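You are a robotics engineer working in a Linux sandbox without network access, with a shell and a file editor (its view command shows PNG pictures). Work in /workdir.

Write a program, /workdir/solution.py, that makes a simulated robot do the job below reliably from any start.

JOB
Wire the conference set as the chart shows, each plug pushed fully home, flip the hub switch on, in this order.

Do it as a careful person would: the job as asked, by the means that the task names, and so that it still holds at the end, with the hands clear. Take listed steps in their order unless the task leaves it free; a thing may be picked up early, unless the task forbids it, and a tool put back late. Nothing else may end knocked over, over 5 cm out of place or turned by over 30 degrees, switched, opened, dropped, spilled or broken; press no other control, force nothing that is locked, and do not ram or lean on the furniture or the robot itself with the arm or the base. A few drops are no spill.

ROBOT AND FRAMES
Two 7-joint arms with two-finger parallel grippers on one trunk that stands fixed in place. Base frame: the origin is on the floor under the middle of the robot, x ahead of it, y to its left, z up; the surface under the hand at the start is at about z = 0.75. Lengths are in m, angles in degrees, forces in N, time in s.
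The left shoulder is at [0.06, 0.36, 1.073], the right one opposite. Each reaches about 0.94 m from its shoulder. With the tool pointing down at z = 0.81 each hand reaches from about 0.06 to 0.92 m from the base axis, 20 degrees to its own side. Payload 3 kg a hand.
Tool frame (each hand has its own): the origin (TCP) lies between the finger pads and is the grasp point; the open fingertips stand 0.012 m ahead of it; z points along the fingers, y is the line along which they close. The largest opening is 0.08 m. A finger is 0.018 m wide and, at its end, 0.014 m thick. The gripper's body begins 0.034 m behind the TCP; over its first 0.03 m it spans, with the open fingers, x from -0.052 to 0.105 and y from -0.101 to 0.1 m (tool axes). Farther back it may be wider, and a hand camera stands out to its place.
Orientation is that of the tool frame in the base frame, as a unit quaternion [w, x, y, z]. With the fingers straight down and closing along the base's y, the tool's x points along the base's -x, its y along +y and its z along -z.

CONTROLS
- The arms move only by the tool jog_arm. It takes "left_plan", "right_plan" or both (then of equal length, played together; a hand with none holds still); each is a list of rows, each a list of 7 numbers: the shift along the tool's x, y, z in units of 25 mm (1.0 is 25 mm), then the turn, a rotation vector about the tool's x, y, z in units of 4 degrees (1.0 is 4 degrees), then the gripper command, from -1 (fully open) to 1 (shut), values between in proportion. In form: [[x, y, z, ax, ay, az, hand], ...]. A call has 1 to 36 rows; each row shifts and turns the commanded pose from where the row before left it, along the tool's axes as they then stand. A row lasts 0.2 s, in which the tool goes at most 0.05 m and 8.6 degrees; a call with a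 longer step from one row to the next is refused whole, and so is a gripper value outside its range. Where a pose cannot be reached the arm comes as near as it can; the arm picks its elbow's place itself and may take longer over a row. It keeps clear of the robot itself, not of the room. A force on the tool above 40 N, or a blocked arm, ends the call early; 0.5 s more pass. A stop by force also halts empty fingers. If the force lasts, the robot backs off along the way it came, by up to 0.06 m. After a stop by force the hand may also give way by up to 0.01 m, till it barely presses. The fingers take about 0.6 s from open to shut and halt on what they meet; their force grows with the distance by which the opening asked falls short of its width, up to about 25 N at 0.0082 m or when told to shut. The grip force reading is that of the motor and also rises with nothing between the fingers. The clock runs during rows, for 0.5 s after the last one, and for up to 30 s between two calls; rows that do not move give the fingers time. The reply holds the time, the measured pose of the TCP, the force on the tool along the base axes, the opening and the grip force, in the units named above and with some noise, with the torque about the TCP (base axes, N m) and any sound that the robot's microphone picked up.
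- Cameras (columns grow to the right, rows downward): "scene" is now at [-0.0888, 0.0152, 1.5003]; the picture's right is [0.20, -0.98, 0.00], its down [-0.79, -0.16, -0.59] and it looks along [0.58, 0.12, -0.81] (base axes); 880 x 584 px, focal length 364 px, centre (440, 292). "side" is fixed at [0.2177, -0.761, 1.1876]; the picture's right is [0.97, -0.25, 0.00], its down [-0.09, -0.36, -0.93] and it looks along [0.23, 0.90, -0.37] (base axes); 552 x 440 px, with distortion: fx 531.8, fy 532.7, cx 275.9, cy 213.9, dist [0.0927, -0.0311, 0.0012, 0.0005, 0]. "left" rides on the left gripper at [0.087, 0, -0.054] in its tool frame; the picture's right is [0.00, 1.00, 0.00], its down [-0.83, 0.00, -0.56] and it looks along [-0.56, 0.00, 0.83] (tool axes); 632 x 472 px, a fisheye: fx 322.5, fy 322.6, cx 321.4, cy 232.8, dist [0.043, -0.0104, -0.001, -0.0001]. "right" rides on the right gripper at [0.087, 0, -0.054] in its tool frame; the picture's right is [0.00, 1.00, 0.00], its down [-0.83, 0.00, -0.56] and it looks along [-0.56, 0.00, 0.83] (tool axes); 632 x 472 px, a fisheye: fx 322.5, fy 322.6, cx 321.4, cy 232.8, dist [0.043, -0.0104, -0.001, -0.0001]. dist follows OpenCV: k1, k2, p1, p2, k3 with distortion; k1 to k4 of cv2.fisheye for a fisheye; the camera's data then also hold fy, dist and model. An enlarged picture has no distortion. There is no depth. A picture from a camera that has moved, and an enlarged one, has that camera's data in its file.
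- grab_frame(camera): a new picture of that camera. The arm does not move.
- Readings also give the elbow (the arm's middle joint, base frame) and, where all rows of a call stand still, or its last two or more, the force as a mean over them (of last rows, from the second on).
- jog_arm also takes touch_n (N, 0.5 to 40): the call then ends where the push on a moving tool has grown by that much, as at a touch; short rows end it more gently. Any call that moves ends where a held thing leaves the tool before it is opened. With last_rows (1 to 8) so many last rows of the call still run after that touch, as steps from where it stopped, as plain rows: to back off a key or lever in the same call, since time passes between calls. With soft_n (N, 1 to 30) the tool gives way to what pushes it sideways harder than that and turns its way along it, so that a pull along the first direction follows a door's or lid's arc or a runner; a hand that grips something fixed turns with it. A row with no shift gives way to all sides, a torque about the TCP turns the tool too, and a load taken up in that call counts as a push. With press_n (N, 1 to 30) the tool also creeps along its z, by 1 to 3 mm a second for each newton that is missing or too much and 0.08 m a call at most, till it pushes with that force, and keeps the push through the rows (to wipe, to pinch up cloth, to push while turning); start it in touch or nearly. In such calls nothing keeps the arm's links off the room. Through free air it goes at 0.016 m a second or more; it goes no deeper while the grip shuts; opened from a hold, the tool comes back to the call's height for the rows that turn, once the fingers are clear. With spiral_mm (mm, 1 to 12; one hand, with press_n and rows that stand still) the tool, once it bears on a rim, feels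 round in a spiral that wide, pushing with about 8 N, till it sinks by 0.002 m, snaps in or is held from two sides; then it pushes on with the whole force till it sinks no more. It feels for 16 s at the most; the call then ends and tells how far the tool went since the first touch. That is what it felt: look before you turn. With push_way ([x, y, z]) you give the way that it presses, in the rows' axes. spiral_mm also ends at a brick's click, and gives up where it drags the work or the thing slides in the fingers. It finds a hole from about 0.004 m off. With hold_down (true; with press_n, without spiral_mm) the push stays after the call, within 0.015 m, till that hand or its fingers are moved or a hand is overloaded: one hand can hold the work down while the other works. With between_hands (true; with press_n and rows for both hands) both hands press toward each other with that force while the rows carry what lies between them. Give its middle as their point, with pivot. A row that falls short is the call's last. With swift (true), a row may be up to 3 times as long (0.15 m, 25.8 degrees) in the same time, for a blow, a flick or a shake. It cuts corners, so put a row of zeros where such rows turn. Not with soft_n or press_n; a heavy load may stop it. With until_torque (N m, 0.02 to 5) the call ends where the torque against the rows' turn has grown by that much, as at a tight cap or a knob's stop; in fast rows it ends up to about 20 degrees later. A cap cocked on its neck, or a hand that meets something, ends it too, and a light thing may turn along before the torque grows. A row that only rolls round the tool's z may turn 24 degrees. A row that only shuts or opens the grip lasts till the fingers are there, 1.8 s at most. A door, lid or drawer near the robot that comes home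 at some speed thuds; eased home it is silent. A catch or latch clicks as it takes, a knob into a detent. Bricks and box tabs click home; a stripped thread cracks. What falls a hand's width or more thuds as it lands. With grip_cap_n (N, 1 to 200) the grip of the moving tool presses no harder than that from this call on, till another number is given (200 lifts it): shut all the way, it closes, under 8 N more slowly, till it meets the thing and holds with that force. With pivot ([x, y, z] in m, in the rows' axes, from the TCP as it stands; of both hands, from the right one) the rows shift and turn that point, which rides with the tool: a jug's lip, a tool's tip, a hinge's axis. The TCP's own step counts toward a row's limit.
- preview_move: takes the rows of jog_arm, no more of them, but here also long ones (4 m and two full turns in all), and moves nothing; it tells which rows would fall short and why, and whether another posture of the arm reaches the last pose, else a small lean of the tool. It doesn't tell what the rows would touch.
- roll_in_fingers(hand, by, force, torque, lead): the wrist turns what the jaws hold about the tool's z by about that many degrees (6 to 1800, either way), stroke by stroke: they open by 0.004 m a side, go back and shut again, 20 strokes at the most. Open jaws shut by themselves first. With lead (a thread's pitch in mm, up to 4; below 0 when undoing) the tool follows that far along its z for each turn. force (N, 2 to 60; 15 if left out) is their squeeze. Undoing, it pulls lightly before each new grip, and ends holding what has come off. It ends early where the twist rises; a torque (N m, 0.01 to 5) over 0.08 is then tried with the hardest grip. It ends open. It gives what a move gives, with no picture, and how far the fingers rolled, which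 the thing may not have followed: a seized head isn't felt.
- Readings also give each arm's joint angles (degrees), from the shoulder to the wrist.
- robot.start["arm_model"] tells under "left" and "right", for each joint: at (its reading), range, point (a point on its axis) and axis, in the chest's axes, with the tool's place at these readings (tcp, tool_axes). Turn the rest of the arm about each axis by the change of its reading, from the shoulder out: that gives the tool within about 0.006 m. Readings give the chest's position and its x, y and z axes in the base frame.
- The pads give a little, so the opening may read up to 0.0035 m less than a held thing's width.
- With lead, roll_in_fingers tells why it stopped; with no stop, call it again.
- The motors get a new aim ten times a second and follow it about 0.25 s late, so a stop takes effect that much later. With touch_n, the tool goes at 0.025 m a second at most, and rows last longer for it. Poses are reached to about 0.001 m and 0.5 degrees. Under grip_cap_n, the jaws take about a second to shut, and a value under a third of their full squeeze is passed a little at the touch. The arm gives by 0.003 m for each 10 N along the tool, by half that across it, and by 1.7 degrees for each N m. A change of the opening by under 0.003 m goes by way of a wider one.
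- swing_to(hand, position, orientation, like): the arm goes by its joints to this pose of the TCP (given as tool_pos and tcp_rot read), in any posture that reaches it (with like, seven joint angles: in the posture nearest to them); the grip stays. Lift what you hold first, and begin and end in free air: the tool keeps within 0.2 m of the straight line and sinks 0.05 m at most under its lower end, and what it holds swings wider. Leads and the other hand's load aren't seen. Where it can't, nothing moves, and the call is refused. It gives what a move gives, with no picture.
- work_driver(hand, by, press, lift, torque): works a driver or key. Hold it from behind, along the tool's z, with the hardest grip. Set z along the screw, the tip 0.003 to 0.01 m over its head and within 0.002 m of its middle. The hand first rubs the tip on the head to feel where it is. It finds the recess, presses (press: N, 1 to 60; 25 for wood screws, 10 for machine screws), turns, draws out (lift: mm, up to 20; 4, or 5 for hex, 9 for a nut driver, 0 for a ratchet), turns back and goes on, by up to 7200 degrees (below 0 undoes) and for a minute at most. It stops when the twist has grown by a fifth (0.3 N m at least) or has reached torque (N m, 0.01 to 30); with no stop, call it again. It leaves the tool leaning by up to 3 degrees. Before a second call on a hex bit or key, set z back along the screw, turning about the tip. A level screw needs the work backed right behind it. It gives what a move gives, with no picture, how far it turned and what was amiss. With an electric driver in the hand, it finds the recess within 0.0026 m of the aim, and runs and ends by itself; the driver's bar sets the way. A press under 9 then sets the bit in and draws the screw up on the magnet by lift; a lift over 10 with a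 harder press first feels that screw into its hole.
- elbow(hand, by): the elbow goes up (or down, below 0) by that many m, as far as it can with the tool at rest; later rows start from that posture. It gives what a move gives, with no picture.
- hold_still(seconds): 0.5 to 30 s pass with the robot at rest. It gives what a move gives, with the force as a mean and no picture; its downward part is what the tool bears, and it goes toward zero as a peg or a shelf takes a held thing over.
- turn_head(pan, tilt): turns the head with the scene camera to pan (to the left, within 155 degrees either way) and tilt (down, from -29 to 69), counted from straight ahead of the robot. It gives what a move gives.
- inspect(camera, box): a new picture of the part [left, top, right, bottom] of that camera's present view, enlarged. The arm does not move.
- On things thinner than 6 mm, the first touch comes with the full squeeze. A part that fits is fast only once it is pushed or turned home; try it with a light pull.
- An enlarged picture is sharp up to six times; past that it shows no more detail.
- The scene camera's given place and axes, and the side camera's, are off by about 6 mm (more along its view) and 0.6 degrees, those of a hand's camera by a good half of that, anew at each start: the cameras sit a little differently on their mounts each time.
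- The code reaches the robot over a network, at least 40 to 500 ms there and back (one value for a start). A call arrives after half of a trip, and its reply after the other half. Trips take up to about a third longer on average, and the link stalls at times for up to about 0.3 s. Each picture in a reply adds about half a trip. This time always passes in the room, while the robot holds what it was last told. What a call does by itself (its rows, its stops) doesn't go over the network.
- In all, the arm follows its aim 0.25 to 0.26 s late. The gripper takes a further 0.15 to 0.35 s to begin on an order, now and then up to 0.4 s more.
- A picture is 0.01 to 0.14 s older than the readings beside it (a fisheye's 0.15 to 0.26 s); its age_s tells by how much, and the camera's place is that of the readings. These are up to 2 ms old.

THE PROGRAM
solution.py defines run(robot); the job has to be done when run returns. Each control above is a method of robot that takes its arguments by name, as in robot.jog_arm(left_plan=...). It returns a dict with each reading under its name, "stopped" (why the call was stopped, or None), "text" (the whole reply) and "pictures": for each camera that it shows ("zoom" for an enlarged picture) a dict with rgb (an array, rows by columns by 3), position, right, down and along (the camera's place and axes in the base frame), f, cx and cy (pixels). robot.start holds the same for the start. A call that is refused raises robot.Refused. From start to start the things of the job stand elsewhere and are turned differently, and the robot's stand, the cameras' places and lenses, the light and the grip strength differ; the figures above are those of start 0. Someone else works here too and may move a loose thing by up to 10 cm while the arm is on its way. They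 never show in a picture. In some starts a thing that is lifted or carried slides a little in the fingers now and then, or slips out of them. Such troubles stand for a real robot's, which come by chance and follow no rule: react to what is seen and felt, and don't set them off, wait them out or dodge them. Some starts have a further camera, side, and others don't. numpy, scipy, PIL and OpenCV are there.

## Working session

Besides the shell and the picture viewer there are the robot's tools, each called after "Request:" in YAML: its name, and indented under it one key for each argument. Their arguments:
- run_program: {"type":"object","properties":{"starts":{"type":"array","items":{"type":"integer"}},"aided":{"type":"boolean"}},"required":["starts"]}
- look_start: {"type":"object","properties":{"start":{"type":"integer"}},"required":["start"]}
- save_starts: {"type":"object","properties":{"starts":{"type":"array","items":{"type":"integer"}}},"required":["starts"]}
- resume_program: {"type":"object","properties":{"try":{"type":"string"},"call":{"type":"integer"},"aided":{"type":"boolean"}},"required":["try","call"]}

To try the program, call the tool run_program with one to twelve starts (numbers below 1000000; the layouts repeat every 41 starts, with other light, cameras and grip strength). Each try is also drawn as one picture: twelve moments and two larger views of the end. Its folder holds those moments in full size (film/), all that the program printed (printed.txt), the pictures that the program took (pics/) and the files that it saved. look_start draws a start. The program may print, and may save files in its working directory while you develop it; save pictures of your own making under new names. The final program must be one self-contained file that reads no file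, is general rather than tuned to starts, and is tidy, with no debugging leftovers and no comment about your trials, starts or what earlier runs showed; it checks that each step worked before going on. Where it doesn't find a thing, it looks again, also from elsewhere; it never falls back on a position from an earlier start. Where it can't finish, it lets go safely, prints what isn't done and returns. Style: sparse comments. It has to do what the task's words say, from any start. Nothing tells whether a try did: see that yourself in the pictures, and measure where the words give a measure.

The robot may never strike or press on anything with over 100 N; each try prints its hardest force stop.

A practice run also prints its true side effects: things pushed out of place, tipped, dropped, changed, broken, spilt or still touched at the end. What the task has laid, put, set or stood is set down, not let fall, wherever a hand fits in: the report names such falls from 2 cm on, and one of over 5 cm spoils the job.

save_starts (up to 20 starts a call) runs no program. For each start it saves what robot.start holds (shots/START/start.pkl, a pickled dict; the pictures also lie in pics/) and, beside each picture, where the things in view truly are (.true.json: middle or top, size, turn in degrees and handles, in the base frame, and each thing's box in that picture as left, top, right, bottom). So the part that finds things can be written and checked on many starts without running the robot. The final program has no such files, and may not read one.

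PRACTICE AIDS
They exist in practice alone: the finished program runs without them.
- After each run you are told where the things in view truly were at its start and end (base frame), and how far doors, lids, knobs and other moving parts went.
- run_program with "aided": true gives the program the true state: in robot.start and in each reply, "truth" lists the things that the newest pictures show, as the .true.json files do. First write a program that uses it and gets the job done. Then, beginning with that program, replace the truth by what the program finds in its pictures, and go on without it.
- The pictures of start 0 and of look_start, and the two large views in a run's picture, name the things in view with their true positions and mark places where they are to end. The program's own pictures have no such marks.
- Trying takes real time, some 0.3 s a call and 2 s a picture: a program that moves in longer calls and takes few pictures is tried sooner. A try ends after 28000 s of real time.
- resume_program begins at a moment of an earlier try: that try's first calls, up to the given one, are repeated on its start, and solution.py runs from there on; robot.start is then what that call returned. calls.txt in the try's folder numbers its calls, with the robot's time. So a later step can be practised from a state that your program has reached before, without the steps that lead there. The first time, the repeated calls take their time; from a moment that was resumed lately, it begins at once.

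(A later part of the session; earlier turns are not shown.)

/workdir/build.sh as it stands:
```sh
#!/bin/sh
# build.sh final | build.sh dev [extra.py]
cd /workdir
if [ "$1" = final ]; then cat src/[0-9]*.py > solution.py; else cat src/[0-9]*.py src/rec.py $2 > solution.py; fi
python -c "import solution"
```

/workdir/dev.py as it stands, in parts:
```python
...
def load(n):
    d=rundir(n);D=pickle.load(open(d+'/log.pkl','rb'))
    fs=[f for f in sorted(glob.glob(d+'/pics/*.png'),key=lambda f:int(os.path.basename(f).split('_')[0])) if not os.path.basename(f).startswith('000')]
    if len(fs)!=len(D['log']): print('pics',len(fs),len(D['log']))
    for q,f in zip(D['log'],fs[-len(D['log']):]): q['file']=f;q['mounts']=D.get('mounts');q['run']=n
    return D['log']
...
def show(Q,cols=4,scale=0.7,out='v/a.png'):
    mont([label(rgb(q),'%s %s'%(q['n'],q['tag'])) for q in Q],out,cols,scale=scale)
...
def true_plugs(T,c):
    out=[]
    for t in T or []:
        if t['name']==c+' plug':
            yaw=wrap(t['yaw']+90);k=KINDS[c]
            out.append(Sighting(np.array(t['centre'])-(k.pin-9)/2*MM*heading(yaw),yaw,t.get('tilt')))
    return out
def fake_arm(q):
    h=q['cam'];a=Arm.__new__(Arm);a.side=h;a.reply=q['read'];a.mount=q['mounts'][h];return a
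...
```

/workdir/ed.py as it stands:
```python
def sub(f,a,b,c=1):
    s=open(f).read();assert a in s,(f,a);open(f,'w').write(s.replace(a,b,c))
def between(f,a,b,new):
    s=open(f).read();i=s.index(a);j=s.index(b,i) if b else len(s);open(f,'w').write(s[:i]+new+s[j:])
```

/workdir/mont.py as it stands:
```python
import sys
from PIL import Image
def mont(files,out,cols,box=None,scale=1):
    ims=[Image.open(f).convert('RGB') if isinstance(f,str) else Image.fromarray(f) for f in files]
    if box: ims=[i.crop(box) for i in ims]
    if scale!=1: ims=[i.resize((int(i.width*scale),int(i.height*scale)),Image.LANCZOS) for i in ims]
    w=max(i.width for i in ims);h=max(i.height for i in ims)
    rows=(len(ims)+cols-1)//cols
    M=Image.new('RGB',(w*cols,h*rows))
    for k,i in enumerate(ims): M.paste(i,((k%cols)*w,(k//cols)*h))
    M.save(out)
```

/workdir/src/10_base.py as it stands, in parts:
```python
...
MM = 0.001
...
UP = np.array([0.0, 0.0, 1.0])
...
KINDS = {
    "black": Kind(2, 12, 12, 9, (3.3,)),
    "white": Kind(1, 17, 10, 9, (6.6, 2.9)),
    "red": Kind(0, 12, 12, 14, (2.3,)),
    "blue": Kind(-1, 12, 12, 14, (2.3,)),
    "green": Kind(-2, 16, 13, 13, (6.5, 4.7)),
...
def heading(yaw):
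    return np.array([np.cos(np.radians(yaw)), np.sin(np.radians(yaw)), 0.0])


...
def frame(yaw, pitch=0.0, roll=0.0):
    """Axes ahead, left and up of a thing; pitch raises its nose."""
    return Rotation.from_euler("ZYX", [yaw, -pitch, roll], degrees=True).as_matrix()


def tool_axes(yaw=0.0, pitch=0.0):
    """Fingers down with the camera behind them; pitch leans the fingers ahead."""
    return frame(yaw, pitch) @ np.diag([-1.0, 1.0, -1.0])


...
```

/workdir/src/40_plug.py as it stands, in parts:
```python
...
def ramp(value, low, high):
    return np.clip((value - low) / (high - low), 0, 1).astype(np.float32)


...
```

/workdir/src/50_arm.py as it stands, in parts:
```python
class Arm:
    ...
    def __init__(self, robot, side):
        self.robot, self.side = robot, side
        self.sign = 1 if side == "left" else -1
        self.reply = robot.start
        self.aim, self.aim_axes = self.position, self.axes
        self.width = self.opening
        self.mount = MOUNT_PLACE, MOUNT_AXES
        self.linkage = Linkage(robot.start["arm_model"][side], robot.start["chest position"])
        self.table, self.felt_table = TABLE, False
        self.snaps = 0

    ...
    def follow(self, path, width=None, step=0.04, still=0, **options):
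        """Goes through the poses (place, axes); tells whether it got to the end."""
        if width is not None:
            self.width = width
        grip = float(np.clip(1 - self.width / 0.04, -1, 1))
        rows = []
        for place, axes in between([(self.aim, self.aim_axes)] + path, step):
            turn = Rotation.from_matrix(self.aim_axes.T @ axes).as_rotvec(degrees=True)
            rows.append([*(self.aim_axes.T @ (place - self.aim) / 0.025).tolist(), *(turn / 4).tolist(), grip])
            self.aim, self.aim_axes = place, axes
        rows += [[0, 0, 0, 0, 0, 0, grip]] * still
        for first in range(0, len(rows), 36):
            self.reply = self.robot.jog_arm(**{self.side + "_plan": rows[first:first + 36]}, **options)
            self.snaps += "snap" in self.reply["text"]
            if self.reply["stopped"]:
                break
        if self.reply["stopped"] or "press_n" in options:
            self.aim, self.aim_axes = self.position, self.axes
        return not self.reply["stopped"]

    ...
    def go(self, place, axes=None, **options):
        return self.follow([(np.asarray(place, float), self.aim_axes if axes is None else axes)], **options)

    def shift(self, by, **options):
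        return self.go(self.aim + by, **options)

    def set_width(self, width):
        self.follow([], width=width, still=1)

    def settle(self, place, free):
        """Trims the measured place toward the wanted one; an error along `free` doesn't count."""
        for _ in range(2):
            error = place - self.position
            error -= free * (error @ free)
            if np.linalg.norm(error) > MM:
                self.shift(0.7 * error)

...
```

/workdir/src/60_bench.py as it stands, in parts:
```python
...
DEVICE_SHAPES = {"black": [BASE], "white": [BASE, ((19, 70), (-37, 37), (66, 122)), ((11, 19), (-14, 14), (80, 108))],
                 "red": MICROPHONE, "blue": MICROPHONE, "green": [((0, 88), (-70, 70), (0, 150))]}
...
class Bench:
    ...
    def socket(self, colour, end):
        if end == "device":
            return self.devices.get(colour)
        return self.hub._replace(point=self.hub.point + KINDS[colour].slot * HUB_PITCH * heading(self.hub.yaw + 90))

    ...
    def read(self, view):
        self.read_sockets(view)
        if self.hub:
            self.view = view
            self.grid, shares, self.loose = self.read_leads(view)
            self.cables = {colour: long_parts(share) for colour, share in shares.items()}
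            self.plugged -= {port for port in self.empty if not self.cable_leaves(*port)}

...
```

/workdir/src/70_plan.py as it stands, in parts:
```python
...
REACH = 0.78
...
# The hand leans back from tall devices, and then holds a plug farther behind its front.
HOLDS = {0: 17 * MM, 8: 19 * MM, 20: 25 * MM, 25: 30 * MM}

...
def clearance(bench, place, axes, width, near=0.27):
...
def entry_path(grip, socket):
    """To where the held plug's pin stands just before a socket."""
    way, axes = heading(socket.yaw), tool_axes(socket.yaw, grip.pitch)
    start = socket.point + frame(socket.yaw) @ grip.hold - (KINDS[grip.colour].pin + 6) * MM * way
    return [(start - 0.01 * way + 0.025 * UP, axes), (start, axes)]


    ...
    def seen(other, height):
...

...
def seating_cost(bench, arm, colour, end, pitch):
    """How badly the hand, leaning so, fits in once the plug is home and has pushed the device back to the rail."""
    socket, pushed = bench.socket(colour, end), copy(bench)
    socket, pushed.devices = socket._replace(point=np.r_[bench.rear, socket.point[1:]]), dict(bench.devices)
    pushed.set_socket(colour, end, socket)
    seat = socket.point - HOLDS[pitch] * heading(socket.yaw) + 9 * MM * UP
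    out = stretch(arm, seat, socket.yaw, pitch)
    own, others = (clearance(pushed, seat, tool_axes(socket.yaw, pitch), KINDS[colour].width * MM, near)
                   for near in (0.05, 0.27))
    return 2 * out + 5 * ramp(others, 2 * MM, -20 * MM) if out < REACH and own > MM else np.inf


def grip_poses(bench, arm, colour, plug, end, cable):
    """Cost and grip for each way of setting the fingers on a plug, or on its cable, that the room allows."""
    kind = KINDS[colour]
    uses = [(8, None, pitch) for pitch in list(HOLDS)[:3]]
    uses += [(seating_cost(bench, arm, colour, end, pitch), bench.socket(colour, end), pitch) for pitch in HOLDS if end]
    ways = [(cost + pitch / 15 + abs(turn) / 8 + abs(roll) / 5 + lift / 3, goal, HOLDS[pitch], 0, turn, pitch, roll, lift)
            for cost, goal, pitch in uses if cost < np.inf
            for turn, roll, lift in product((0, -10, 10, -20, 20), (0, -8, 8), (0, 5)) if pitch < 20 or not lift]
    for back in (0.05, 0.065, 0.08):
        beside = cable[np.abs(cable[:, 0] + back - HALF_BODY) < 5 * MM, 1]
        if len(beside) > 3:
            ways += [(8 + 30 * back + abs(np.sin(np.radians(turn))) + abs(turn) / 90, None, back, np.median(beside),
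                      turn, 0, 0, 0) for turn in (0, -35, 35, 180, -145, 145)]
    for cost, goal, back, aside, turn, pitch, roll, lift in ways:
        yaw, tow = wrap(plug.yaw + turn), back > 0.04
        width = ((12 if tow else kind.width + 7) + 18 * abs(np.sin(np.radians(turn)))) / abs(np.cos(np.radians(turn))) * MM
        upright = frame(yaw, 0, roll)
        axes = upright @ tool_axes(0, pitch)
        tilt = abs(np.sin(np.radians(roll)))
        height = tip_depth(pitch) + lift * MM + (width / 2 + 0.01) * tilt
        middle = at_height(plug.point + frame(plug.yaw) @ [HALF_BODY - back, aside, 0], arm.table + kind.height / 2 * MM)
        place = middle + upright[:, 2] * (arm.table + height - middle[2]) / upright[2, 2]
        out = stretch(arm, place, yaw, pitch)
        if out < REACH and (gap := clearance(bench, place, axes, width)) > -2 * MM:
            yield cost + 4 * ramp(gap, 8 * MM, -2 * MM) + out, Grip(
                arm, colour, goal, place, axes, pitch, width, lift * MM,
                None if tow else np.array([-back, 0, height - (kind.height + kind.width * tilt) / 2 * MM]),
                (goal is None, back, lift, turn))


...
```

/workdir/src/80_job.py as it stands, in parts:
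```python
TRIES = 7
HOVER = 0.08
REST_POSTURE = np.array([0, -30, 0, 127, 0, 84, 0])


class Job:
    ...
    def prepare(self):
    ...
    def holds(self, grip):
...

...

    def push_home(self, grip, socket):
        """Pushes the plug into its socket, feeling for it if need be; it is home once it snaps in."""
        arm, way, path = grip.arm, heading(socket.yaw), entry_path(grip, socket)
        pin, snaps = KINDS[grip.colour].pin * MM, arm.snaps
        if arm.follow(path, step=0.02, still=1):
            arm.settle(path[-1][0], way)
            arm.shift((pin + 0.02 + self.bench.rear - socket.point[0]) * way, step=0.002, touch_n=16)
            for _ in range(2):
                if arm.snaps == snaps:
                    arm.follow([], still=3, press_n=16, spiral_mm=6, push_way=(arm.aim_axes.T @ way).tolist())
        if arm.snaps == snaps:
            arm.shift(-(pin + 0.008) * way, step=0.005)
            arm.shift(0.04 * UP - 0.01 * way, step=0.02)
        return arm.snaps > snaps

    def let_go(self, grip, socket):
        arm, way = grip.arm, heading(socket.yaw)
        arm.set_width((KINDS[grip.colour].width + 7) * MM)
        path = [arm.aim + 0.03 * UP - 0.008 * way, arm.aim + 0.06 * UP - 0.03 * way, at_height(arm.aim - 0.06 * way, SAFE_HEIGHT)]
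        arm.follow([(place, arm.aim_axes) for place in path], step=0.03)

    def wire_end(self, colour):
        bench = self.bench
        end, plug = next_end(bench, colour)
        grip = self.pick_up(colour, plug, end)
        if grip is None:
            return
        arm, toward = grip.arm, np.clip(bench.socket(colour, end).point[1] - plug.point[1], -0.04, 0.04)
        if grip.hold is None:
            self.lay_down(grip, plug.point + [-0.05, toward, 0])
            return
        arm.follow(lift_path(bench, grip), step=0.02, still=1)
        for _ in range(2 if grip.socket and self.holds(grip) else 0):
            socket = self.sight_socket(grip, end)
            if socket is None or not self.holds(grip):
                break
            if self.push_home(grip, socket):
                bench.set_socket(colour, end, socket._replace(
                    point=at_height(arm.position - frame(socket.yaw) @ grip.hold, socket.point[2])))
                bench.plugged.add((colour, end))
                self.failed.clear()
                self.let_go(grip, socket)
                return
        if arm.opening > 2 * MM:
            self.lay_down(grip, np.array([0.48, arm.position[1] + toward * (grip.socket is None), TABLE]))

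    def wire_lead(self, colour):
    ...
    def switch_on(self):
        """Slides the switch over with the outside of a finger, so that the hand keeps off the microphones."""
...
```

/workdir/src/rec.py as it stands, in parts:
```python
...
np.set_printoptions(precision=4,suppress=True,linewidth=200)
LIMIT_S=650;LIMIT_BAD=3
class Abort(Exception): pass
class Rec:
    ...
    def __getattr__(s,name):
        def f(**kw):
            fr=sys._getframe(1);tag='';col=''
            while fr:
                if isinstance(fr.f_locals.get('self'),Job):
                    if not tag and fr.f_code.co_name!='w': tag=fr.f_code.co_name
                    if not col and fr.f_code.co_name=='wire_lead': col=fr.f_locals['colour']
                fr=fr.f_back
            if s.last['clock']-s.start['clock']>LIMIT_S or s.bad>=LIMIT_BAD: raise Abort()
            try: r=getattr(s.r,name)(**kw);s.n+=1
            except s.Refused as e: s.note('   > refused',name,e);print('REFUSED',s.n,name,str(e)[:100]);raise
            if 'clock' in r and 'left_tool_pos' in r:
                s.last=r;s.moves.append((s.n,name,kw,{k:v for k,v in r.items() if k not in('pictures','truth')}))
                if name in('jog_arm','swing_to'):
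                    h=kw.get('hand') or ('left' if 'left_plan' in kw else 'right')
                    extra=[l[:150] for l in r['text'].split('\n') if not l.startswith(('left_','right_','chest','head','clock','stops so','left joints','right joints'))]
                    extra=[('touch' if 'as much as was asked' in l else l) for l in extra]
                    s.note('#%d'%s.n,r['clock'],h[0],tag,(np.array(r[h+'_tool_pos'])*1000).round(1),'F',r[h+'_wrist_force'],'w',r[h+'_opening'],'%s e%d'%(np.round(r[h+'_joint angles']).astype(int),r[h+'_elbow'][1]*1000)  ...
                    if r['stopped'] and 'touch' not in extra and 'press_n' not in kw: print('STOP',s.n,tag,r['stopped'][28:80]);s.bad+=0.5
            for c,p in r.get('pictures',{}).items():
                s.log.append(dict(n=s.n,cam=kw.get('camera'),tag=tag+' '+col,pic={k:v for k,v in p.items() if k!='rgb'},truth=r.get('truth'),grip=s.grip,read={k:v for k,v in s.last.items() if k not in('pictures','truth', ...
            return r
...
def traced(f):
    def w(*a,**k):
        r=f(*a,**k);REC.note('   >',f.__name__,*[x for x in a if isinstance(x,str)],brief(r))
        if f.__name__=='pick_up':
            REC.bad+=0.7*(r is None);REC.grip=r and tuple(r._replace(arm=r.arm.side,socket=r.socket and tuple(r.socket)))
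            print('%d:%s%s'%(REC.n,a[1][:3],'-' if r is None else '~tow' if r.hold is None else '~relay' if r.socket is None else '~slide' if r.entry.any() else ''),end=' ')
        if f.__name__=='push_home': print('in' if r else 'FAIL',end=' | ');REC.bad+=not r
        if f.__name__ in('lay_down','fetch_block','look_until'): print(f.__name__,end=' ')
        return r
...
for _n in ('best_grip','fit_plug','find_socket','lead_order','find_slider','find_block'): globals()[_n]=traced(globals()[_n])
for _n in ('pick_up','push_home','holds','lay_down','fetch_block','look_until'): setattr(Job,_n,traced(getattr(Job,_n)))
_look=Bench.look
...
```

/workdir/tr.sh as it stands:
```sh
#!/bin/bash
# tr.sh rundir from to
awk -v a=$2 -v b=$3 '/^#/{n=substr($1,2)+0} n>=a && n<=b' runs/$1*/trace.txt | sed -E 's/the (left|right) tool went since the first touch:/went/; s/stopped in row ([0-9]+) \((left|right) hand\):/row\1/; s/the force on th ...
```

View /workdir/runs/012_start43/film.png

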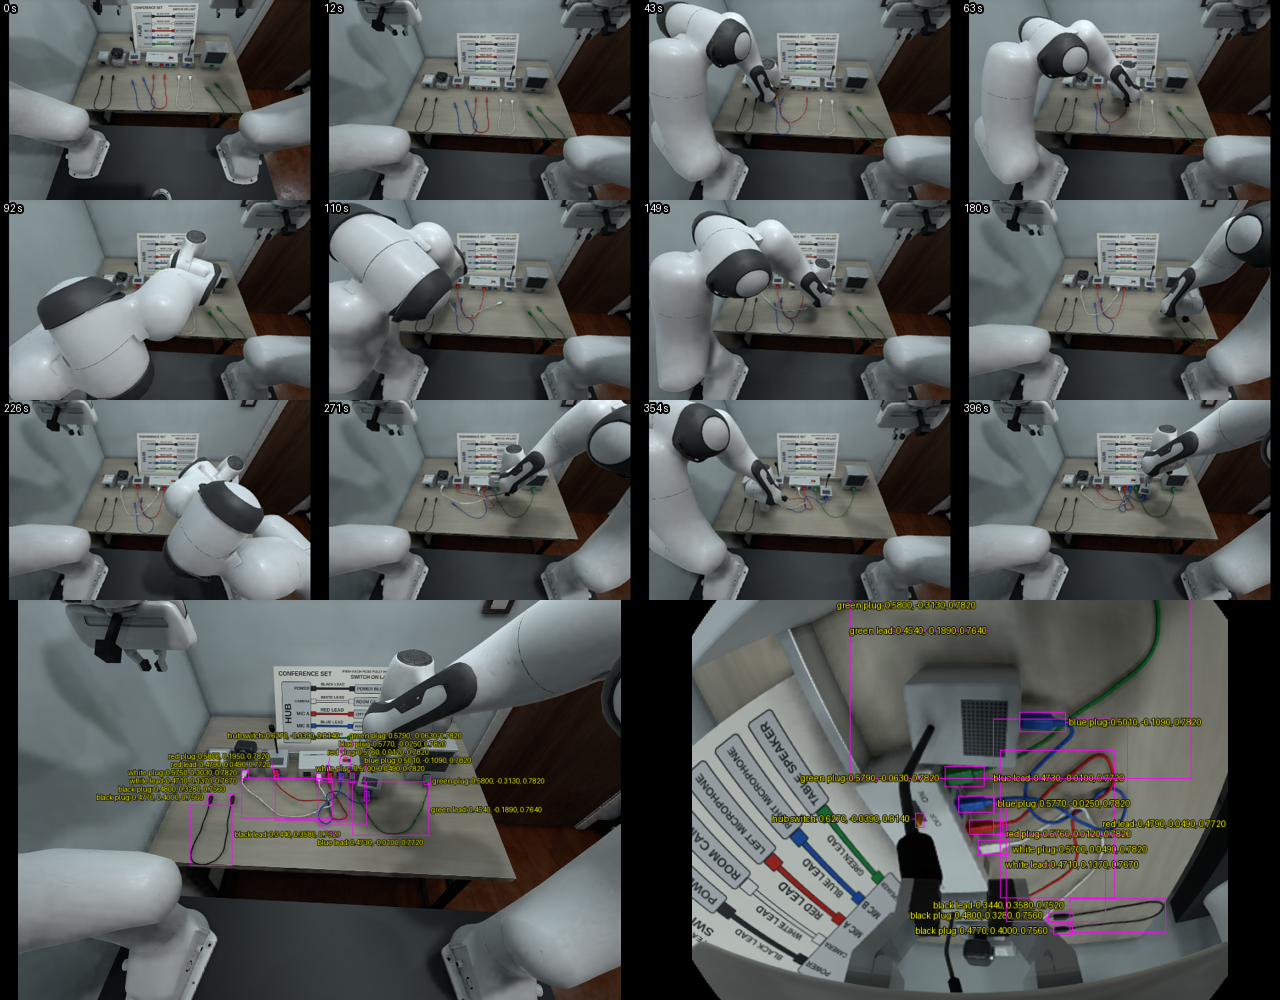

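```bash
cd /workdir && ./tr.sh 012 0 121 | grep -E "hover .*\] e.* \[|rest|push_home \[|find_socket|LIMIT|pick_up .*Grip" | sed -E 's/ F \[[^]]*\]//; s/style \[[^]]*\]//' | cut -c1-150
```

```text
#1 2.3 l rest [ 450.6 349.1 1220.1] w 0.0797 [ 1 -30 1 126 0 84 1] e359 
#4 7.6 r rest [ 449.8 -349.9 1220.4] w 0.08 [ 1 -30 1 127 0 84 1] e-360 
#12 20.8 l hover [484.8 67.6 980. ] w 0.0302 [ 57 -3 -21 142 -29 28 62] e330 [ 62 -4 -26 142 -29 28 62]
 > pick_up red device Grip(l [482. 67.] yaw 1 p20 roll 0  entry [0. 0. 0.] hold [-25. 0. 8.8])
 > find_socket red S([593.1 197.7] 1.5 0.99)
#23 37.9 l push_home [548.4 197.1 791.7] w 0.0111 
#24 39.0 l push_home [548.3 197.1 790.9] w 0.0111 
#25 42.6 l push_home [567.2 198. 790.6] w 0.0111 heard: snap touch
#28 49.4 l rest [ 449.4 367.4 1220.2] w 0.0191 [ 0 -30 -1 127 0 84 0] e362 
#30 53.8 l hover [493.9 -4.2 979.7] w 0.0191 [ 40 9 0 121 0 50 40] e276 [ 40 9 0 121 0 50 40]
 > pick_up red hub Grip(l [494. -7.] yaw -0 p0 roll 0  entry [0. 0. 0.] hold [-17. 0. 6.2])
 > find_socket red S([575.7 16.5] -1.5 0.99)
#43 73.5 l push_home [539.2 16.9 787. ] w 0.0112 
#44 74.6 l push_home [539. 16.9 788.4] w 0.0112 
#45 78.8 l push_home [562. 16.8 787.4] w 0.0112 heard: snap touch
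#48 85.8 l rest [ 449.6 366. 1220.2] w 0.0192 [ 0 -30 -1 127 0 84 -1] e361 
#50 92.2 l hover [484.9 -95.3 980.3] w 0.0192 [121 50 -79 117 50 46 16] e103 [121 52 -80 117 52 47 15]
 > pick_up white device Grip(l [486. -96.] yaw -2 p20 roll 0  entry [0. 0. 0.] hold [-25. 0. 10.3])
 > find_socket white S([572.9 307. ] -7.9 0.99)
#62 113.1 l push_home [533.5 314.1 791.4] w 0.0163 
#63 114.2 l push_home [533.9 313.7 793.2] w 0.0163 
#64 115.4 l push_home [533.8 312.7 792.4] w 0.0163 
#65 120.4 l push_home [566.7 305.8 792.4] w 0.0163 heard: snap touch
#68 130.1 l rest [ 449.8 367.3 1219.5] w 0.024 [ 0 -30 -1 127 0 84 0] e363 
#70 134.7 l hover [471.8 -64.3 979.8] w 0.024 [ 44 13 2 116 0 51 -11] e252 [ 46 13 0 115 0 51 -11]
 > pick_up white hub Grip(l [467. -63.] yaw -70 p8 roll 0  entry [0. 0. 0.] hold [-19. 0. 8.9])
 > find_socket white S([579.7 54.5] -1.4 0.99)
#82 155.1 l push_home [545.5 54.5 790.8] w 0.0162 
#83 158.1 l push_home [560.4 54.9 790.3] w 0.0162 heard: snap touch
#86 165.6 l rest [ 450.1 366.8 1220.3] w 0.0241 [ 0 -30 -1 127 0 83 -1] e361 
#88 169.6 r hover [ 403. -272.5 979.7] w 0.0297 [ 20 -27 -6 160 -4 46 -10] e-392 [ 21 -27 -7 160 -4 46 -10]
 > pick_up green hub Grip(r [ 401. -273.] yaw 30 p0 roll 0  entry [0. 0. 0.] hold [-17. 0. 6.7])
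 > find_socket green S([577.7 -59.1] -1.4 0.98)
#100 190.0 r push_home [542.3 -58.3 789.5] w 0.0149 
#101 193.8 r push_home [564.4 -59. 788.6] w 0.0149 heard: snap touch
#104 201.0 r rest [ 449.1 -334. 1220.2] w 0.0229 [ 1 -30 2 127 1 84 3] e-355 
#106 208.3 r hover [ 434.9 -317.1 979.8] w 0.0229 [ 130 65 -105 160 55 48 28] e-96 [ 130 65 -105 160 55 48 28]
 > pick_up green device Grip(r [ 434. -318.] yaw -50 p25 roll 0  entry [0. 0. 0.] hold [-30. 0. 9.6])
 > find_socket green None
 > find_socket green S([ 574. -309.5] -3.1 0.98)
#119 229.6 r push_home [ 525.3 -307.7 790.8] w 0.015 
#120 230.6 r push_home [ 525.4 -306.4 791.9] w 0.015 
#121 236.3 r push_home [ 563. -311.1 792.9] w 0.015 heard: snap touch
```

```bash
cd /workdir && python - <<'E'
from ed import *
f='src/70_plan.py'
sub(f,'HOLDS = {0: 17 * MM, 8: 19 * MM, 20: 25 * MM, 25: 30 * MM}','HOLDS = {0: 18 * MM, 8: 22 * MM, 14: 24 * MM, 20: 26 * MM, 25: 30 * MM}')
sub(f,'for pitch in list(HOLDS)[:3]]','for pitch in (0, 8, 20)]')
sub(f,'5 * ramp(others, 2 * MM, -20 * MM)','3 * ramp(others, 6 * MM, 0) + 3 * ramp(others, 0, -20 * MM)')
sub(f,'''    own, others = (clearance(pushed, seat, tool_axes(socket.yaw, pitch), KINDS[colour].width * MM, near)
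                   for near in (0.05, 0.27))
    return 2 * out + 3 * ramp(others, 6 * MM, 0) + 3 * ramp(others, 0, -20 * MM) if out < REACH and own > MM else np.inf''','''    own, others = (clearance(pushed, seat, tool_axes(socket.yaw, pitch), 0.01, near) for near in (0.05, 0.27))
    if out > REACH or own < MM:
        return np.inf
    return 2 * out + 3 * ramp(others, 6 * MM, 0) + 3 * ramp(others, 0, -20 * MM)''')
f='src/80_job.py'
between(f,'    def push_home(','    def let_go(','''    def push_home(self, grip, socket):
        """Pushes the plug into its socket, feeling for it if need be; it is home once it snaps in."""
        arm, way, path = grip.arm, heading(socket.yaw), entry_path(grip, socket)
        pin, arm.snapped = KINDS[grip.colour].pin * MM, False
        if arm.follow(path, step=0.02, still=1):
            arm.settle(path[-1][0], way)
            arm.shift((pin + 0.025 + self.bench.rear - socket.point[0]) * way, step=0.002, touch_n=16)
            inside = arm.snapped or self.pin_is_in(arm, way)
            if not inside:
                arm.follow([], still=3, press_n=16, spiral_mm=6, push_way=(arm.aim_axes.T @ way).tolist())
            if inside or arm.snapped or self.pin_is_in(arm, way):
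                return arm.snapped or self.push_by_boot(grip, way)
        arm.shift(-(pin + 0.008) * way, step=0.005)
        arm.shift(0.04 * UP - 0.01 * way, step=0.02)
        return False

    def pin_is_in(self, arm, way):
        """A plug that is in its socket can't rise without the device."""
        place = arm.aim
        free = arm.shift(6 * MM * UP - MM * way, step=0.0015, still=3, touch_n=6) and arm.force[2] > -1.6
        arm.go(place, step=0.003)
        return not free

    def push_by_boot(self, grip, way):
        """Takes a new hold behind a plug that is partly in, so that the hand neither cocks it nor meets the device."""
        arm = grip.arm
        arm.set_width((KINDS[grip.colour].width + 6) * MM)
        arm.shift(-((41 + grip.pitch / 6) * MM + grip.hold[0]) * way + (3 * MM - grip.hold[2]) * UP, step=0.01)
        arm.set_width(0)
        for force in (16, 26):
            if arm.opening > 2 * MM and not arm.snapped:
                arm.shift(0.04 * way, step=0.0015, touch_n=force)
        return arm.snapped or arm.opening > 2 * MM and self.pin_is_in(arm, way)

''')
f='src/50_arm.py'
sub(f,'self.snaps = 0','self.snapped = False')
sub(f,'self.snaps += "snap"','self.snapped |= "snap"')
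f='src/rec.py'
sub(f,"'holds','lay_down',","'holds','pin_is_in','push_by_boot','lay_down',")
sub(f,"in('lay_down','fetch_block'","in('pin_is_in','push_by_boot','lay_down','fetch_block'")
E
cat > src/x3.py <<'E'
DEVICE_SHAPES['green']=[((9,88),(-70,70),(0,150))]
del HOLDS[25]
def dev_work(job):
    job.prepare()
    job.wire_lead('black')
    job.wire_lead('green')
    job.switch_on()
E
./build.sh dev src/x3.py
```

```text
(no output)
```

Request:
run_program:
  starts: [7]
  aided: true

```text
start 7: the program ran to its end; ended at 21 s after 16 calls; force stops 0; side effects: none; picture: runs/013_start7/film.png
truly, at the start (base frame, m): black lead middle [0.304, 0.274, 0.752]; black plug middle [0.427, 0.341, 0.756], turned -76.0 degrees; black plug middle [0.444, 0.271, 0.756], turned -76.0 degrees; white lead middle [0.383, -0.13, 0.753]; white plug middle [0.52, -0.14, 0.755], turned -108.0 degrees; white plug middle [0.501, -0.209, 0.755], turned -109.0 degrees; red lead middle [0.371, -0.028, 0.754]; red plug middle [0.51, 0.01, 0.756], turned -91.0 degrees; red plug middle [0.506, -0.06, 0.756], turned -88.0 degrees; blue lead middle [0.335, 0.077, 0.753]; blue plug middle [0.442, 0.173, 0.756], turned -63.0 degrees; blue plug middle [0.47, 0.107, 0.756], turned -65.0 degrees; green lead middle [0.338, -0.267, 0.752]; green plug middle [0.476, -0.299, 0.756], turned -118.0 degrees; green plug middle [0.442, -0.363, 0.756], turned -118.0 degrees; hub switch middle [0.613, -0.033, 0.814], slid to 0.0 (shut 0.0, open 0.012)
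truly, at the end (base frame, m): black lead middle [0.304, 0.274, 0.752]; black plug middle [0.427, 0.341, 0.756], turned -76.0 degrees; black plug middle [0.444, 0.271, 0.756], turned -76.0 degrees; white lead middle [0.383, -0.13, 0.753]; white plug middle [0.52, -0.14, 0.755], turned -108.0 degrees; white plug middle [0.501, -0.209, 0.755], turned -109.0 degrees; red lead middle [0.371, -0.028, 0.754]; red plug middle [0.51, 0.01, 0.756], turned -91.0 degrees; red plug middle [0.506, -0.06, 0.756], turned -88.0 degrees; blue lead middle [0.335, 0.077, 0.753]; blue plug middle [0.442, 0.173, 0.756], turned -63.0 degrees; blue plug middle [0.47, 0.107, 0.756], turned -65.0 degrees; green lead middle [0.338, -0.267, 0.752]; green plug middle [0.476, -0.299, 0.756], turned -118.0 degrees; green plug middle [0.442, -0.363, 0.756], turned -118.0 degrees; hub switch middle [0.613, -0.033, 0.814], slid to 0.0 (shut 0.0, open 0.012)
truly, parts that move: hub switch slides from 0 (shut) to 12 (open) mm: 0 at the start, 0 to 0 on the way, 0 at the end
Traceback (most recent call last):
  File "solution.py", line 1420, in run
    dev_work(job) if 'dev_work' in globals() else job.work()
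    ~~~~~~~~^^^^^
  File "solution.py", line 1429, in dev_work
    job.wire_lead('black')
    ~~~~~~~~~~~~~^^^^^^^^^
  File "solution.py", line 1241, in wire_lead
    self.fetch_block()
    ~~~~~~~~~~~~~~~~^^
  File "solution.py", line 1401, in w
    r=f(*a,**k);REC.note('   >',f.__name__,*[x for x in a if isinstance(x,str)],brief(r))
  File "solution.py", line 1318, in fetch_block
    arm.settle(block.point + 0.022 * UP, MM, UP)
    ~~~~~~~~~~^^^^^^^^^^^^^^^^^^^^^^^^^^^^^^^^^^
TypeError: Arm.settle() takes 3 positional arguments but 4 were given
clock 20.6 calls 16
```

```bash
cd /workdir && sed -i 's/arm.settle(block.point + 0.022 \* UP, MM, UP)/arm.settle(block.point + 0.022 * UP, UP)/' src/80_job.py && ./build.sh dev src/x3.py && python -m pyflakes solution.py 2>&1 | head
```

```text
python3.13: No module named pyflakes
```

Request:
run_program:
  starts: [7]
  aided: true

```text
start 7: the program ran to its end; ended at 271 s after 154 calls; force stops 0; side effects: none; picture: runs/014_start7/film.png
truly, at the start (base frame, m): black lead middle [0.304, 0.274, 0.752]; black plug middle [0.427, 0.341, 0.756], turned -76.0 degrees; black plug middle [0.444, 0.271, 0.756], turned -76.0 degrees; white lead middle [0.383, -0.13, 0.753]; white plug middle [0.52, -0.14, 0.755], turned -108.0 degrees; white plug middle [0.501, -0.209, 0.755], turned -109.0 degrees; red lead middle [0.371, -0.028, 0.754]; red plug middle [0.51, 0.01, 0.756], turned -91.0 degrees; red plug middle [0.506, -0.06, 0.756], turned -88.0 degrees; blue lead middle [0.335, 0.077, 0.753]; blue plug middle [0.442, 0.173, 0.756], turned -63.0 degrees; blue plug middle [0.47, 0.107, 0.756], turned -65.0 degrees; green lead middle [0.338, -0.267, 0.752]; green plug middle [0.476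, -0.299, 0.756], turned -118.0 degrees; green plug middle [0.442, -0.363, 0.756], turned -118.0 degrees; hub switch middle [0.613, -0.033, 0.814], slid to 0.0 (shut 0.0, open 0.012)
truly, at the end (base frame, m): black lead middle [0.459, 0.256, 0.765]; black plug middle [0.579, 0.412, 0.782], turned -90.0 degrees; black plug middle [0.563, 0.097, 0.782], turned -89.0 degrees; white lead middle [0.383, -0.13, 0.753]; white plug middle [0.52, -0.14, 0.755], turned -108.0 degrees; white plug middle [0.501, -0.208, 0.755], turned -108.0 degrees; red lead middle [0.371, -0.028, 0.754]; red plug middle [0.51, 0.01, 0.756], turned -91.0 degrees; red plug middle [0.506, -0.06, 0.756], turned -88.0 degrees; blue lead middle [0.335, 0.077, 0.753]; blue plug middle [0.442, 0.173, 0.756], turned -63.0 degrees; blue plug middle [0.47, 0.107, 0.756], turned -65.0 degrees; green lead middle [0.446, -0.174, 0.765]; green plug middle [0.566, -0.054, 0.782], turned -89.0 degrees; green plug middle [0.581, -0.29, 0.782], turned -90.0 degrees; hub switch middle [0.615, -0.044, 0.814], slid to 0.012 (shut 0.0, open 0.012)
truly, parts that move: hub switch slides from 0 (shut) to 12 (open) mm: 0 at the start, 0 to 12 on the way, 12 at the end
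fetch_block 36:bla in | 56:bla in | 75:gre STOP 78 sight_socket ): the held thing left the tool; the commanded pose 
87:gre in | 107:gre pin_is_in pin_is_in FAIL | pin_is_in pin_is_in push_by_boot in | Not done: white lead at the device, white lead at the hub, red lead at the device, red lead at the hub, blue lead at the device, blue lead at the hub
clock 270.6 calls 154
```

```bash
cd /workdir && ./tr.sh 014 74 82 | cut -c1-170;  ./tr.sh 014 107 154 | grep -v -E "let_go|holds" | cut -c1-150; cat > t3.py <<'E'
exec(open('dev.py').read())
L=load(14);Q=[q for q in L if q['tag'].startswith('holds')]
for q in Q:
    h=q['cam'];a=fake_arm(q);c=q['tag'].split()[1]
    P=true_plugs(q['truth'],c)
    if P:
        p=min(P,key=lambda p:np.linalg.norm(p.point-a.position));print(q['n'],c,((p.point-a.position)*1000).round(1),p.yaw,p.score,(q['grip'][8]*1000).round(1),a.opening)
show(Q,cols=4,scale=0.6)
E
python t3.py
```

```text
#74 128.2 r set_fingers [ 471.5 -298.2 763.5] F [0.0, 1.0, 0.5] w 0.0229 
#75 129.3 r pick_up [ 471.5 -298.2 763.4] F [-0.4, 0.5, 0.2] w 0.0151 
 > pick_up green hub Grip(r [ 472. -298.] yaw -28 p0 roll 0 style [0.0, 0.018, 0.0, 0.0] entry [0. 0. 0.] hold [-18. 0. 6.8])
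#76 131.8 r wire_end [ 471.3 -297.8 824.4] F [-1.2, -0.3, -1.5] w 0.0151 [ -6 10 14 153 -7 18 14] e-354 
 > holds True
#78 134.3 r sight_socket [ 485.8 -149.5 843.3] F [-0.1, 0.5, -0.4] w 0.0001 [ 7 13 18 142 -9 25 32] e-317 row8 the held thing left the tool
#79 135.6 r rise [ 487.2 -155.1 976.3] F [0.6, -0.7, -0.2] w 0.0001 
#80 137.4 r rest [ 449.8 -326.9 1219.9] F [-0.7, 0.3, 0.6] w 0.0001 [ 1 -30 3 127 2 83 3] e-355 
 > bench 81 plugged 2 empty 10 [0, 2, 2, 2, 2]
 > best_grip green hub Grip(r [ 477. -263.] yaw -24 p8 roll 0 style [0.0, 0.022, 0.0, 0.0] entry [0. 0. 0.] hold [-22. 0. 6.8])
#82 141.3 r hover [ 476.3 -263.3 979.6] F [0.2, 0.6, -0.4] w 0.0001 [ 0 -16 14 153 -2 37 40] e-340 [ 1 -16 13 152 -2 37 40]
#107 184.1 r pick_up [ 437.3 -350.9 765.6] F [-0.2, -0.1, 0.2] w 0.0153 
 > pick_up green device Grip(r [ 437. -351.] yaw -54 p20 roll 0 style [0.0, 0.026, 0.0, 0.0] entry [0. 0. 0.] hold [-26. 0. 9.])
#108 187.5 r wire_end [ 437.5 -350.6 824.5] F [-0.2, 0.1, -1.1] w 0.0152 [101 51 -76 159 112 39 -70] e-90 
#110 189.7 r sight_socket [ 515.4 -334.7 878. ] F [0.0, 0.7, 0.3] w 0.0152 [ 98 51 -82 149 94 41 -57] e-96 
 > find_socket green S([ 577.4 -288.1] -1.8 0.98)
#113 192.4 r push_home [ 533.4 -288.3 789.2] F [0.4, -0.3, -0.1] w 0.0152 
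#114 193.3 r push_home [ 532.1 -287.8 790.9] F [-0.6, -0.2, 1.0] w 0.0152 
#115 194.2 r push_home [ 532.2 -286.6 790.8] F [-0.8, -0.2, 0.5] w 0.0152 
#116 197.3 r push_home [ 551.8 -286.2 791.1] F [0.0, -0.2, -4.4] w 0.0152 touch
#117 199.6 r pin_is_in [ 549.6 -285.8 798.3] F [-0.7, 0.0, 0.6] w 0.0153 
#118 200.9 r pin_is_in [ 549.7 -285.8 791.6] F [-1.0, 0.0, 0.3] w 0.0153 
 > pin_is_in False
#119 207.0 r push_home [ 558.2 -288.2 794.7] F [-1.9, 0.1, 0.5] w 0.0153 [ 86 60 -65 136 103 38 -53] e-76 went [0.0081, -0.0026, 0.0031] row3 sank
#120 209.3 r pin_is_in [ 557.5 -288.4 800.3] F [0.8, 0.2, -0.7] w 0.0153 
#121 210.6 r pin_is_in [ 558.8 -288.6 795.8] F [-2.0, 1.2, 1.9] w 0.0153 
 > pin_is_in False
#122 212.3 r push_home [ 537.8 -288.9 793.5] F [-0.1, 0.4, -0.5] w 0.0151 
#123 213.6 r push_home [ 527.3 -288.6 834.2] F [0.1, -0.1, 0.1] w 0.0151 
 > push_home False
#124 215.5 r sight_socket [ 514.6 -332.8 880.6] F [-0.3, -0.4, -0.6] w 0.0151 [ 98 49 -82 149 93 39 -57] e-105 
 > find_socket green S([ 595.5 -289.8] -0.7 0.84)
#127 218.4 r push_home [ 551.1 -288.5 792. ] F [0.4, -0.2, -0.3] w 0.0151 
#128 219.3 r push_home [ 550.4 -290.3 790.3] F [0.0, -0.3, -0.1] w 0.0151 
#129 220.2 r push_home [ 550.6 -289.1 791.6] F [-0.4, 0.4, 0.1] w 0.0151 
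#130 222.5 r push_home [ 557.4 -289. 790.2] F [-4.1, -0.7, -0.2] w 0.0151 touch
#131 224.7 r pin_is_in [ 556.6 -288.8 796.3] F [0.4, -0.3, -0.5] w 0.0151 
#132 226.0 r pin_is_in [ 557.2 -288.9 790.4] F [-0.4, -0.3, -0.7] w 0.0151 
 > pin_is_in False
#133 233.6 r push_home [ 564.6 -289.8 793.1] F [-1.5, -0.8, 0.0] w 0.0151 [ 85 59 -63 135 113 34 -62] e-77 went [0.0072, -0.001, 0.0025] row3 sank
#134 235.1 r pin_is_in [ 564.4 -289.7 793.1] F [-1.9, -0.1, -2.5] w 0.0151 touch
#135 236.0 r pin_is_in [ 564.5 -290. 793.2] F [-4.7, 1.5, -2.7] w 0.0151 
 > pin_is_in True
#136 237.9 r push_by_boot [ 564.5 -289.9 793.2] F [0.2, -0.9, 0.1] w 0.0221 
#137 239.0 r push_by_boot [ 545.9 -289.8 788.1] F [0.1, -0.9, 0.6] w 0.0221 
#138 240.3 r push_by_boot [ 546.1 -289.6 788.1] F [-0.5, 1.1, -0.4] w 0.0065 
#139 242.7 r push_by_boot [ 550.7 -290.1 786.9] F [-0.2, 0.8, 0.6] w 0.0065 heard: snap touch
 > push_by_boot True
 > push_home True
#142 250.9 r rest [ 449.7 -327.1 1220. ] F [0.6, 0.1, 0.0] w 0.0226 [ 2 -30 2 126 1 84 4] e-361 
 > bench 143 plugged 4 empty 8 [0, 2, 2, 2, 0]
#144 255.8 r switch_on [551.8 -16.2 903.8] F [0.5, 0.4, 0.0] w 0.0496 
 > find_slider [ 0.6175 -0.0322 0.814 ]
#146 258.2 r switch_on [613.6 18.2 838.3] F [-0.8, 0.3, 0.5] w 0.0496 
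#147 259.7 r switch_on [616.5 17. 823. ] F [-0.1, 0.9, 0.9] w 0.0496 
#148 262.6 r switch_on [615.5 0.2 823. ] F [-0.4, 2.0, 0.2] w 0.0495 heard: click touch
#149 263.6 r switch_on [616.5 5.4 823.9] F [0.6, 0.1, 0.2] w 0.0496 
#150 264.8 r switch_on [616.8 6.3 862.7] F [-0.2, -0.9, -0.3] w 0.0496 
#151 266.9 r switch_on [553.1 -14.5 900.7] F [-0.9, 0.7, -1.0] w 0.0496 
 > find_slider [ 0.6171 -0.0444 0.814 ]
#153 268.3 r rise [550.9 -16.9 978.6] F [0.2, -0.2, -0.9] w 0.0496 
#154 270.6 r rest [ 449.8 -327.6 1219.6] F [0.8, 0.1, 0.2] w 0.0496 [ 2 -30 2 127 1 84 4] e-359 
38 black [10.3  0.  -8.1] 0.0 91 [-24.    0.    9.2] 0.0108
41 black [10.7  0.3 -8.5] 0.0 91 [-24.    0.    9.2] 0.0108
58 black [ 6.   0.1 -7.5] 0.0 90 [-18.    0.    6.9] 0.0112
61 black [ 5.5 -0.5 -7. ] 0.0 90 [-18.    0.    6.9] 0.0112
77 green [ 1.7 -0.2 -6.4] -1.0 91 [-18.    0.    6.8] 0.0151
89 green [ 6.8  0.6 -8. ] 0.0 91 [-22.    0.    7.9] 0.0151
92 green [ 6.6 -0.2 -7.7] 0.0 91 [-22.    0.    7.9] 0.015
109 green [10.5 -0.4 -8.5] 0.0 91 [-26.   0.   9.] 0.0152
112 green [10.6 -0.3 -9. ] 0.0 91 [-26.   0.   9.] 0.0152
126 green [  8.4  -0.2 -11.6] 0.0 81 [-26.   0.   9.] 0.0151
```

View /workdir/v/a.png

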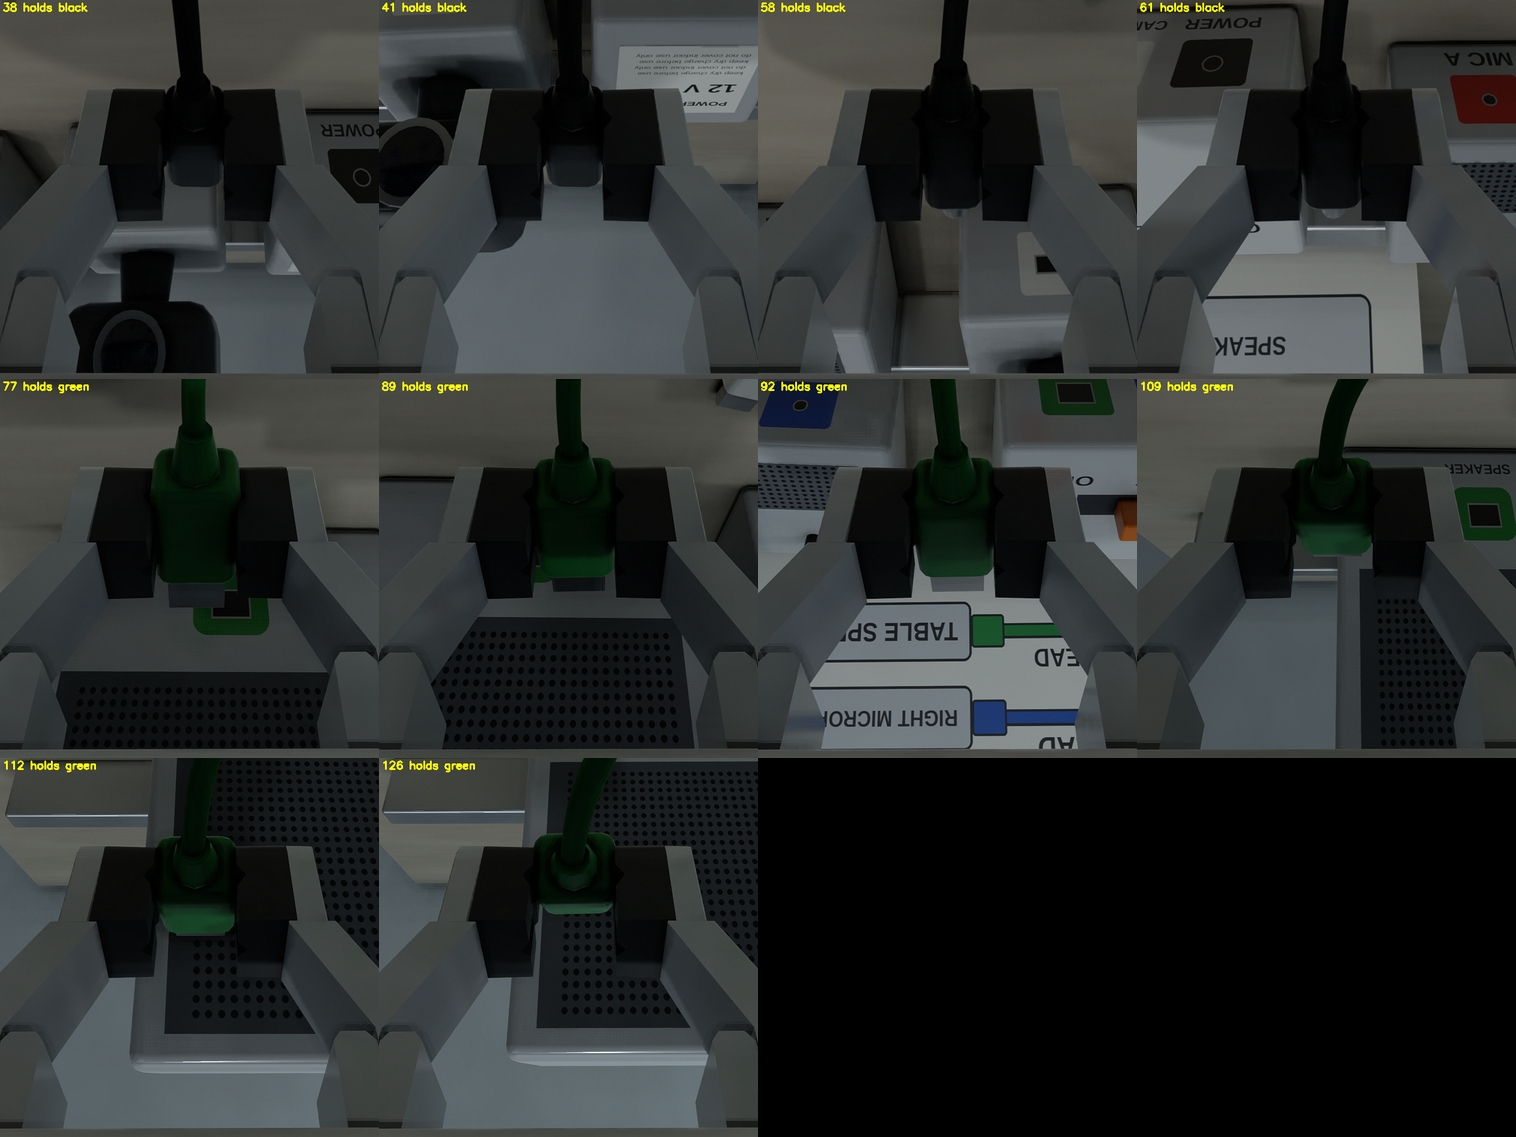

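```bash
cd /workdir && python - <<'E'
from ed import *
f='src/70_plan.py'
sub(f,'KINDS[grip.colour].pin + 6) * MM','KINDS[grip.colour].pin + 5) * MM')
f='src/80_job.py'
sub(f,'HOVER = 0.08\n','''HOVER = 0.08
# Where a pin feels for its socket, in mm (ahead, left, up) from where it was seen.
FEELS = np.array([(0, 0, 0), (0, 0, 3), (0, -2.2, 0.5), (0, 2.2, 0.5), (0, 0, -2.8), (0, 0, 6)]) * MM
''')
between(f,'    def push_home(','    def pin_is_in(','''    def push_home(self, grip, socket, offsets):
        """Pushes the plug at its socket from each offset in turn; it is home once it snaps in."""
        arm, way, path = grip.arm, heading(socket.yaw), entry_path(grip, socket)
        pin, start, arm.snapped = KINDS[grip.colour].pin * MM, path[-1][0], False
        for offset in offsets if arm.follow(path, step=0.02, still=1) else []:
            place = start + frame(socket.yaw) @ offset
            if offset.any():
                place += ((arm.position - start) @ way - 4 * MM) * way
                arm.follow([(arm.aim - 4 * MM * way, arm.aim_axes), (place, path[-1][1])], step=0.005)
            arm.settle(place, way)
            for _ in range(2):
                if not arm.snapped:
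                    arm.shift((pin + 0.025) * way, step=0.002, touch_n=15)
            if arm.snapped or self.pin_is_in(arm, way):
                return arm.snapped or self.push_by_boot(grip, way)
        arm.shift(-(pin + 0.008) * way, step=0.005)
        arm.shift(0.04 * UP - 0.01 * way, step=0.02)
        return False

''')
sub(f,'for _ in range(2 if grip.socket and self.holds(grip) else 0):','for offsets in (FEELS[:1], FEELS) if grip.socket and self.holds(grip) else ():')
sub(f,'self.push_home(grip, socket):','self.push_home(grip, socket, offsets):')
f='src/rec.py'
sub(f,"REC.bad+=not r","REC.bad+=0.6*(not r)")
sub(f,"in('pin_is_in','push_by_boot',","in('push_by_boot',")
sub(f,"        if f.__name__=='push_home'","        if f.__name__=='pin_is_in': print('.',end='')\n        if f.__name__=='push_home'")
sub(f,"print('STOP',s.n,tag,r['stopped'][28:80]);s.bad+=0.5","print('[STOP',s.n,tag,r['stopped'][31:76].replace('the force on the tool passed its',''),end='] ');s.bad+=0.5*('held' not in r['stopped'])")
sub(f,'LIMIT_S=650;LIMIT_BAD=3','LIMIT_S=750;LIMIT_BAD=4')
E
./build.sh dev; cat > hold.py <<'E'
exec(open('dev.py').read())
for d in sorted(glob.glob('runs/%s*'%sys.argv[1])):
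  L=load(d);Q=[q for q in L if q['tag'].startswith('holds')];o=[]
  for q in Q:
    a=fake_arm(q);c=q['tag'].split()[1];P=true_plugs(q['truth'],c)
    if P:
        p=min(P,key=lambda p:np.linalg.norm(p.point-a.position));e=(p.point-a.position+q['grip'][8])*1000+[14,0,0]
        if np.abs(e).max()>2.5 or abs(p.score-91)>3 or abs(p.yaw)>2: o.append('%d %s %s y%d t%d'%(q['n'],c[:3],e.round(1),p.yaw,p.score))
  print(d,len(Q),*o,sep=' | ')
E
```

```text
(no output)
```

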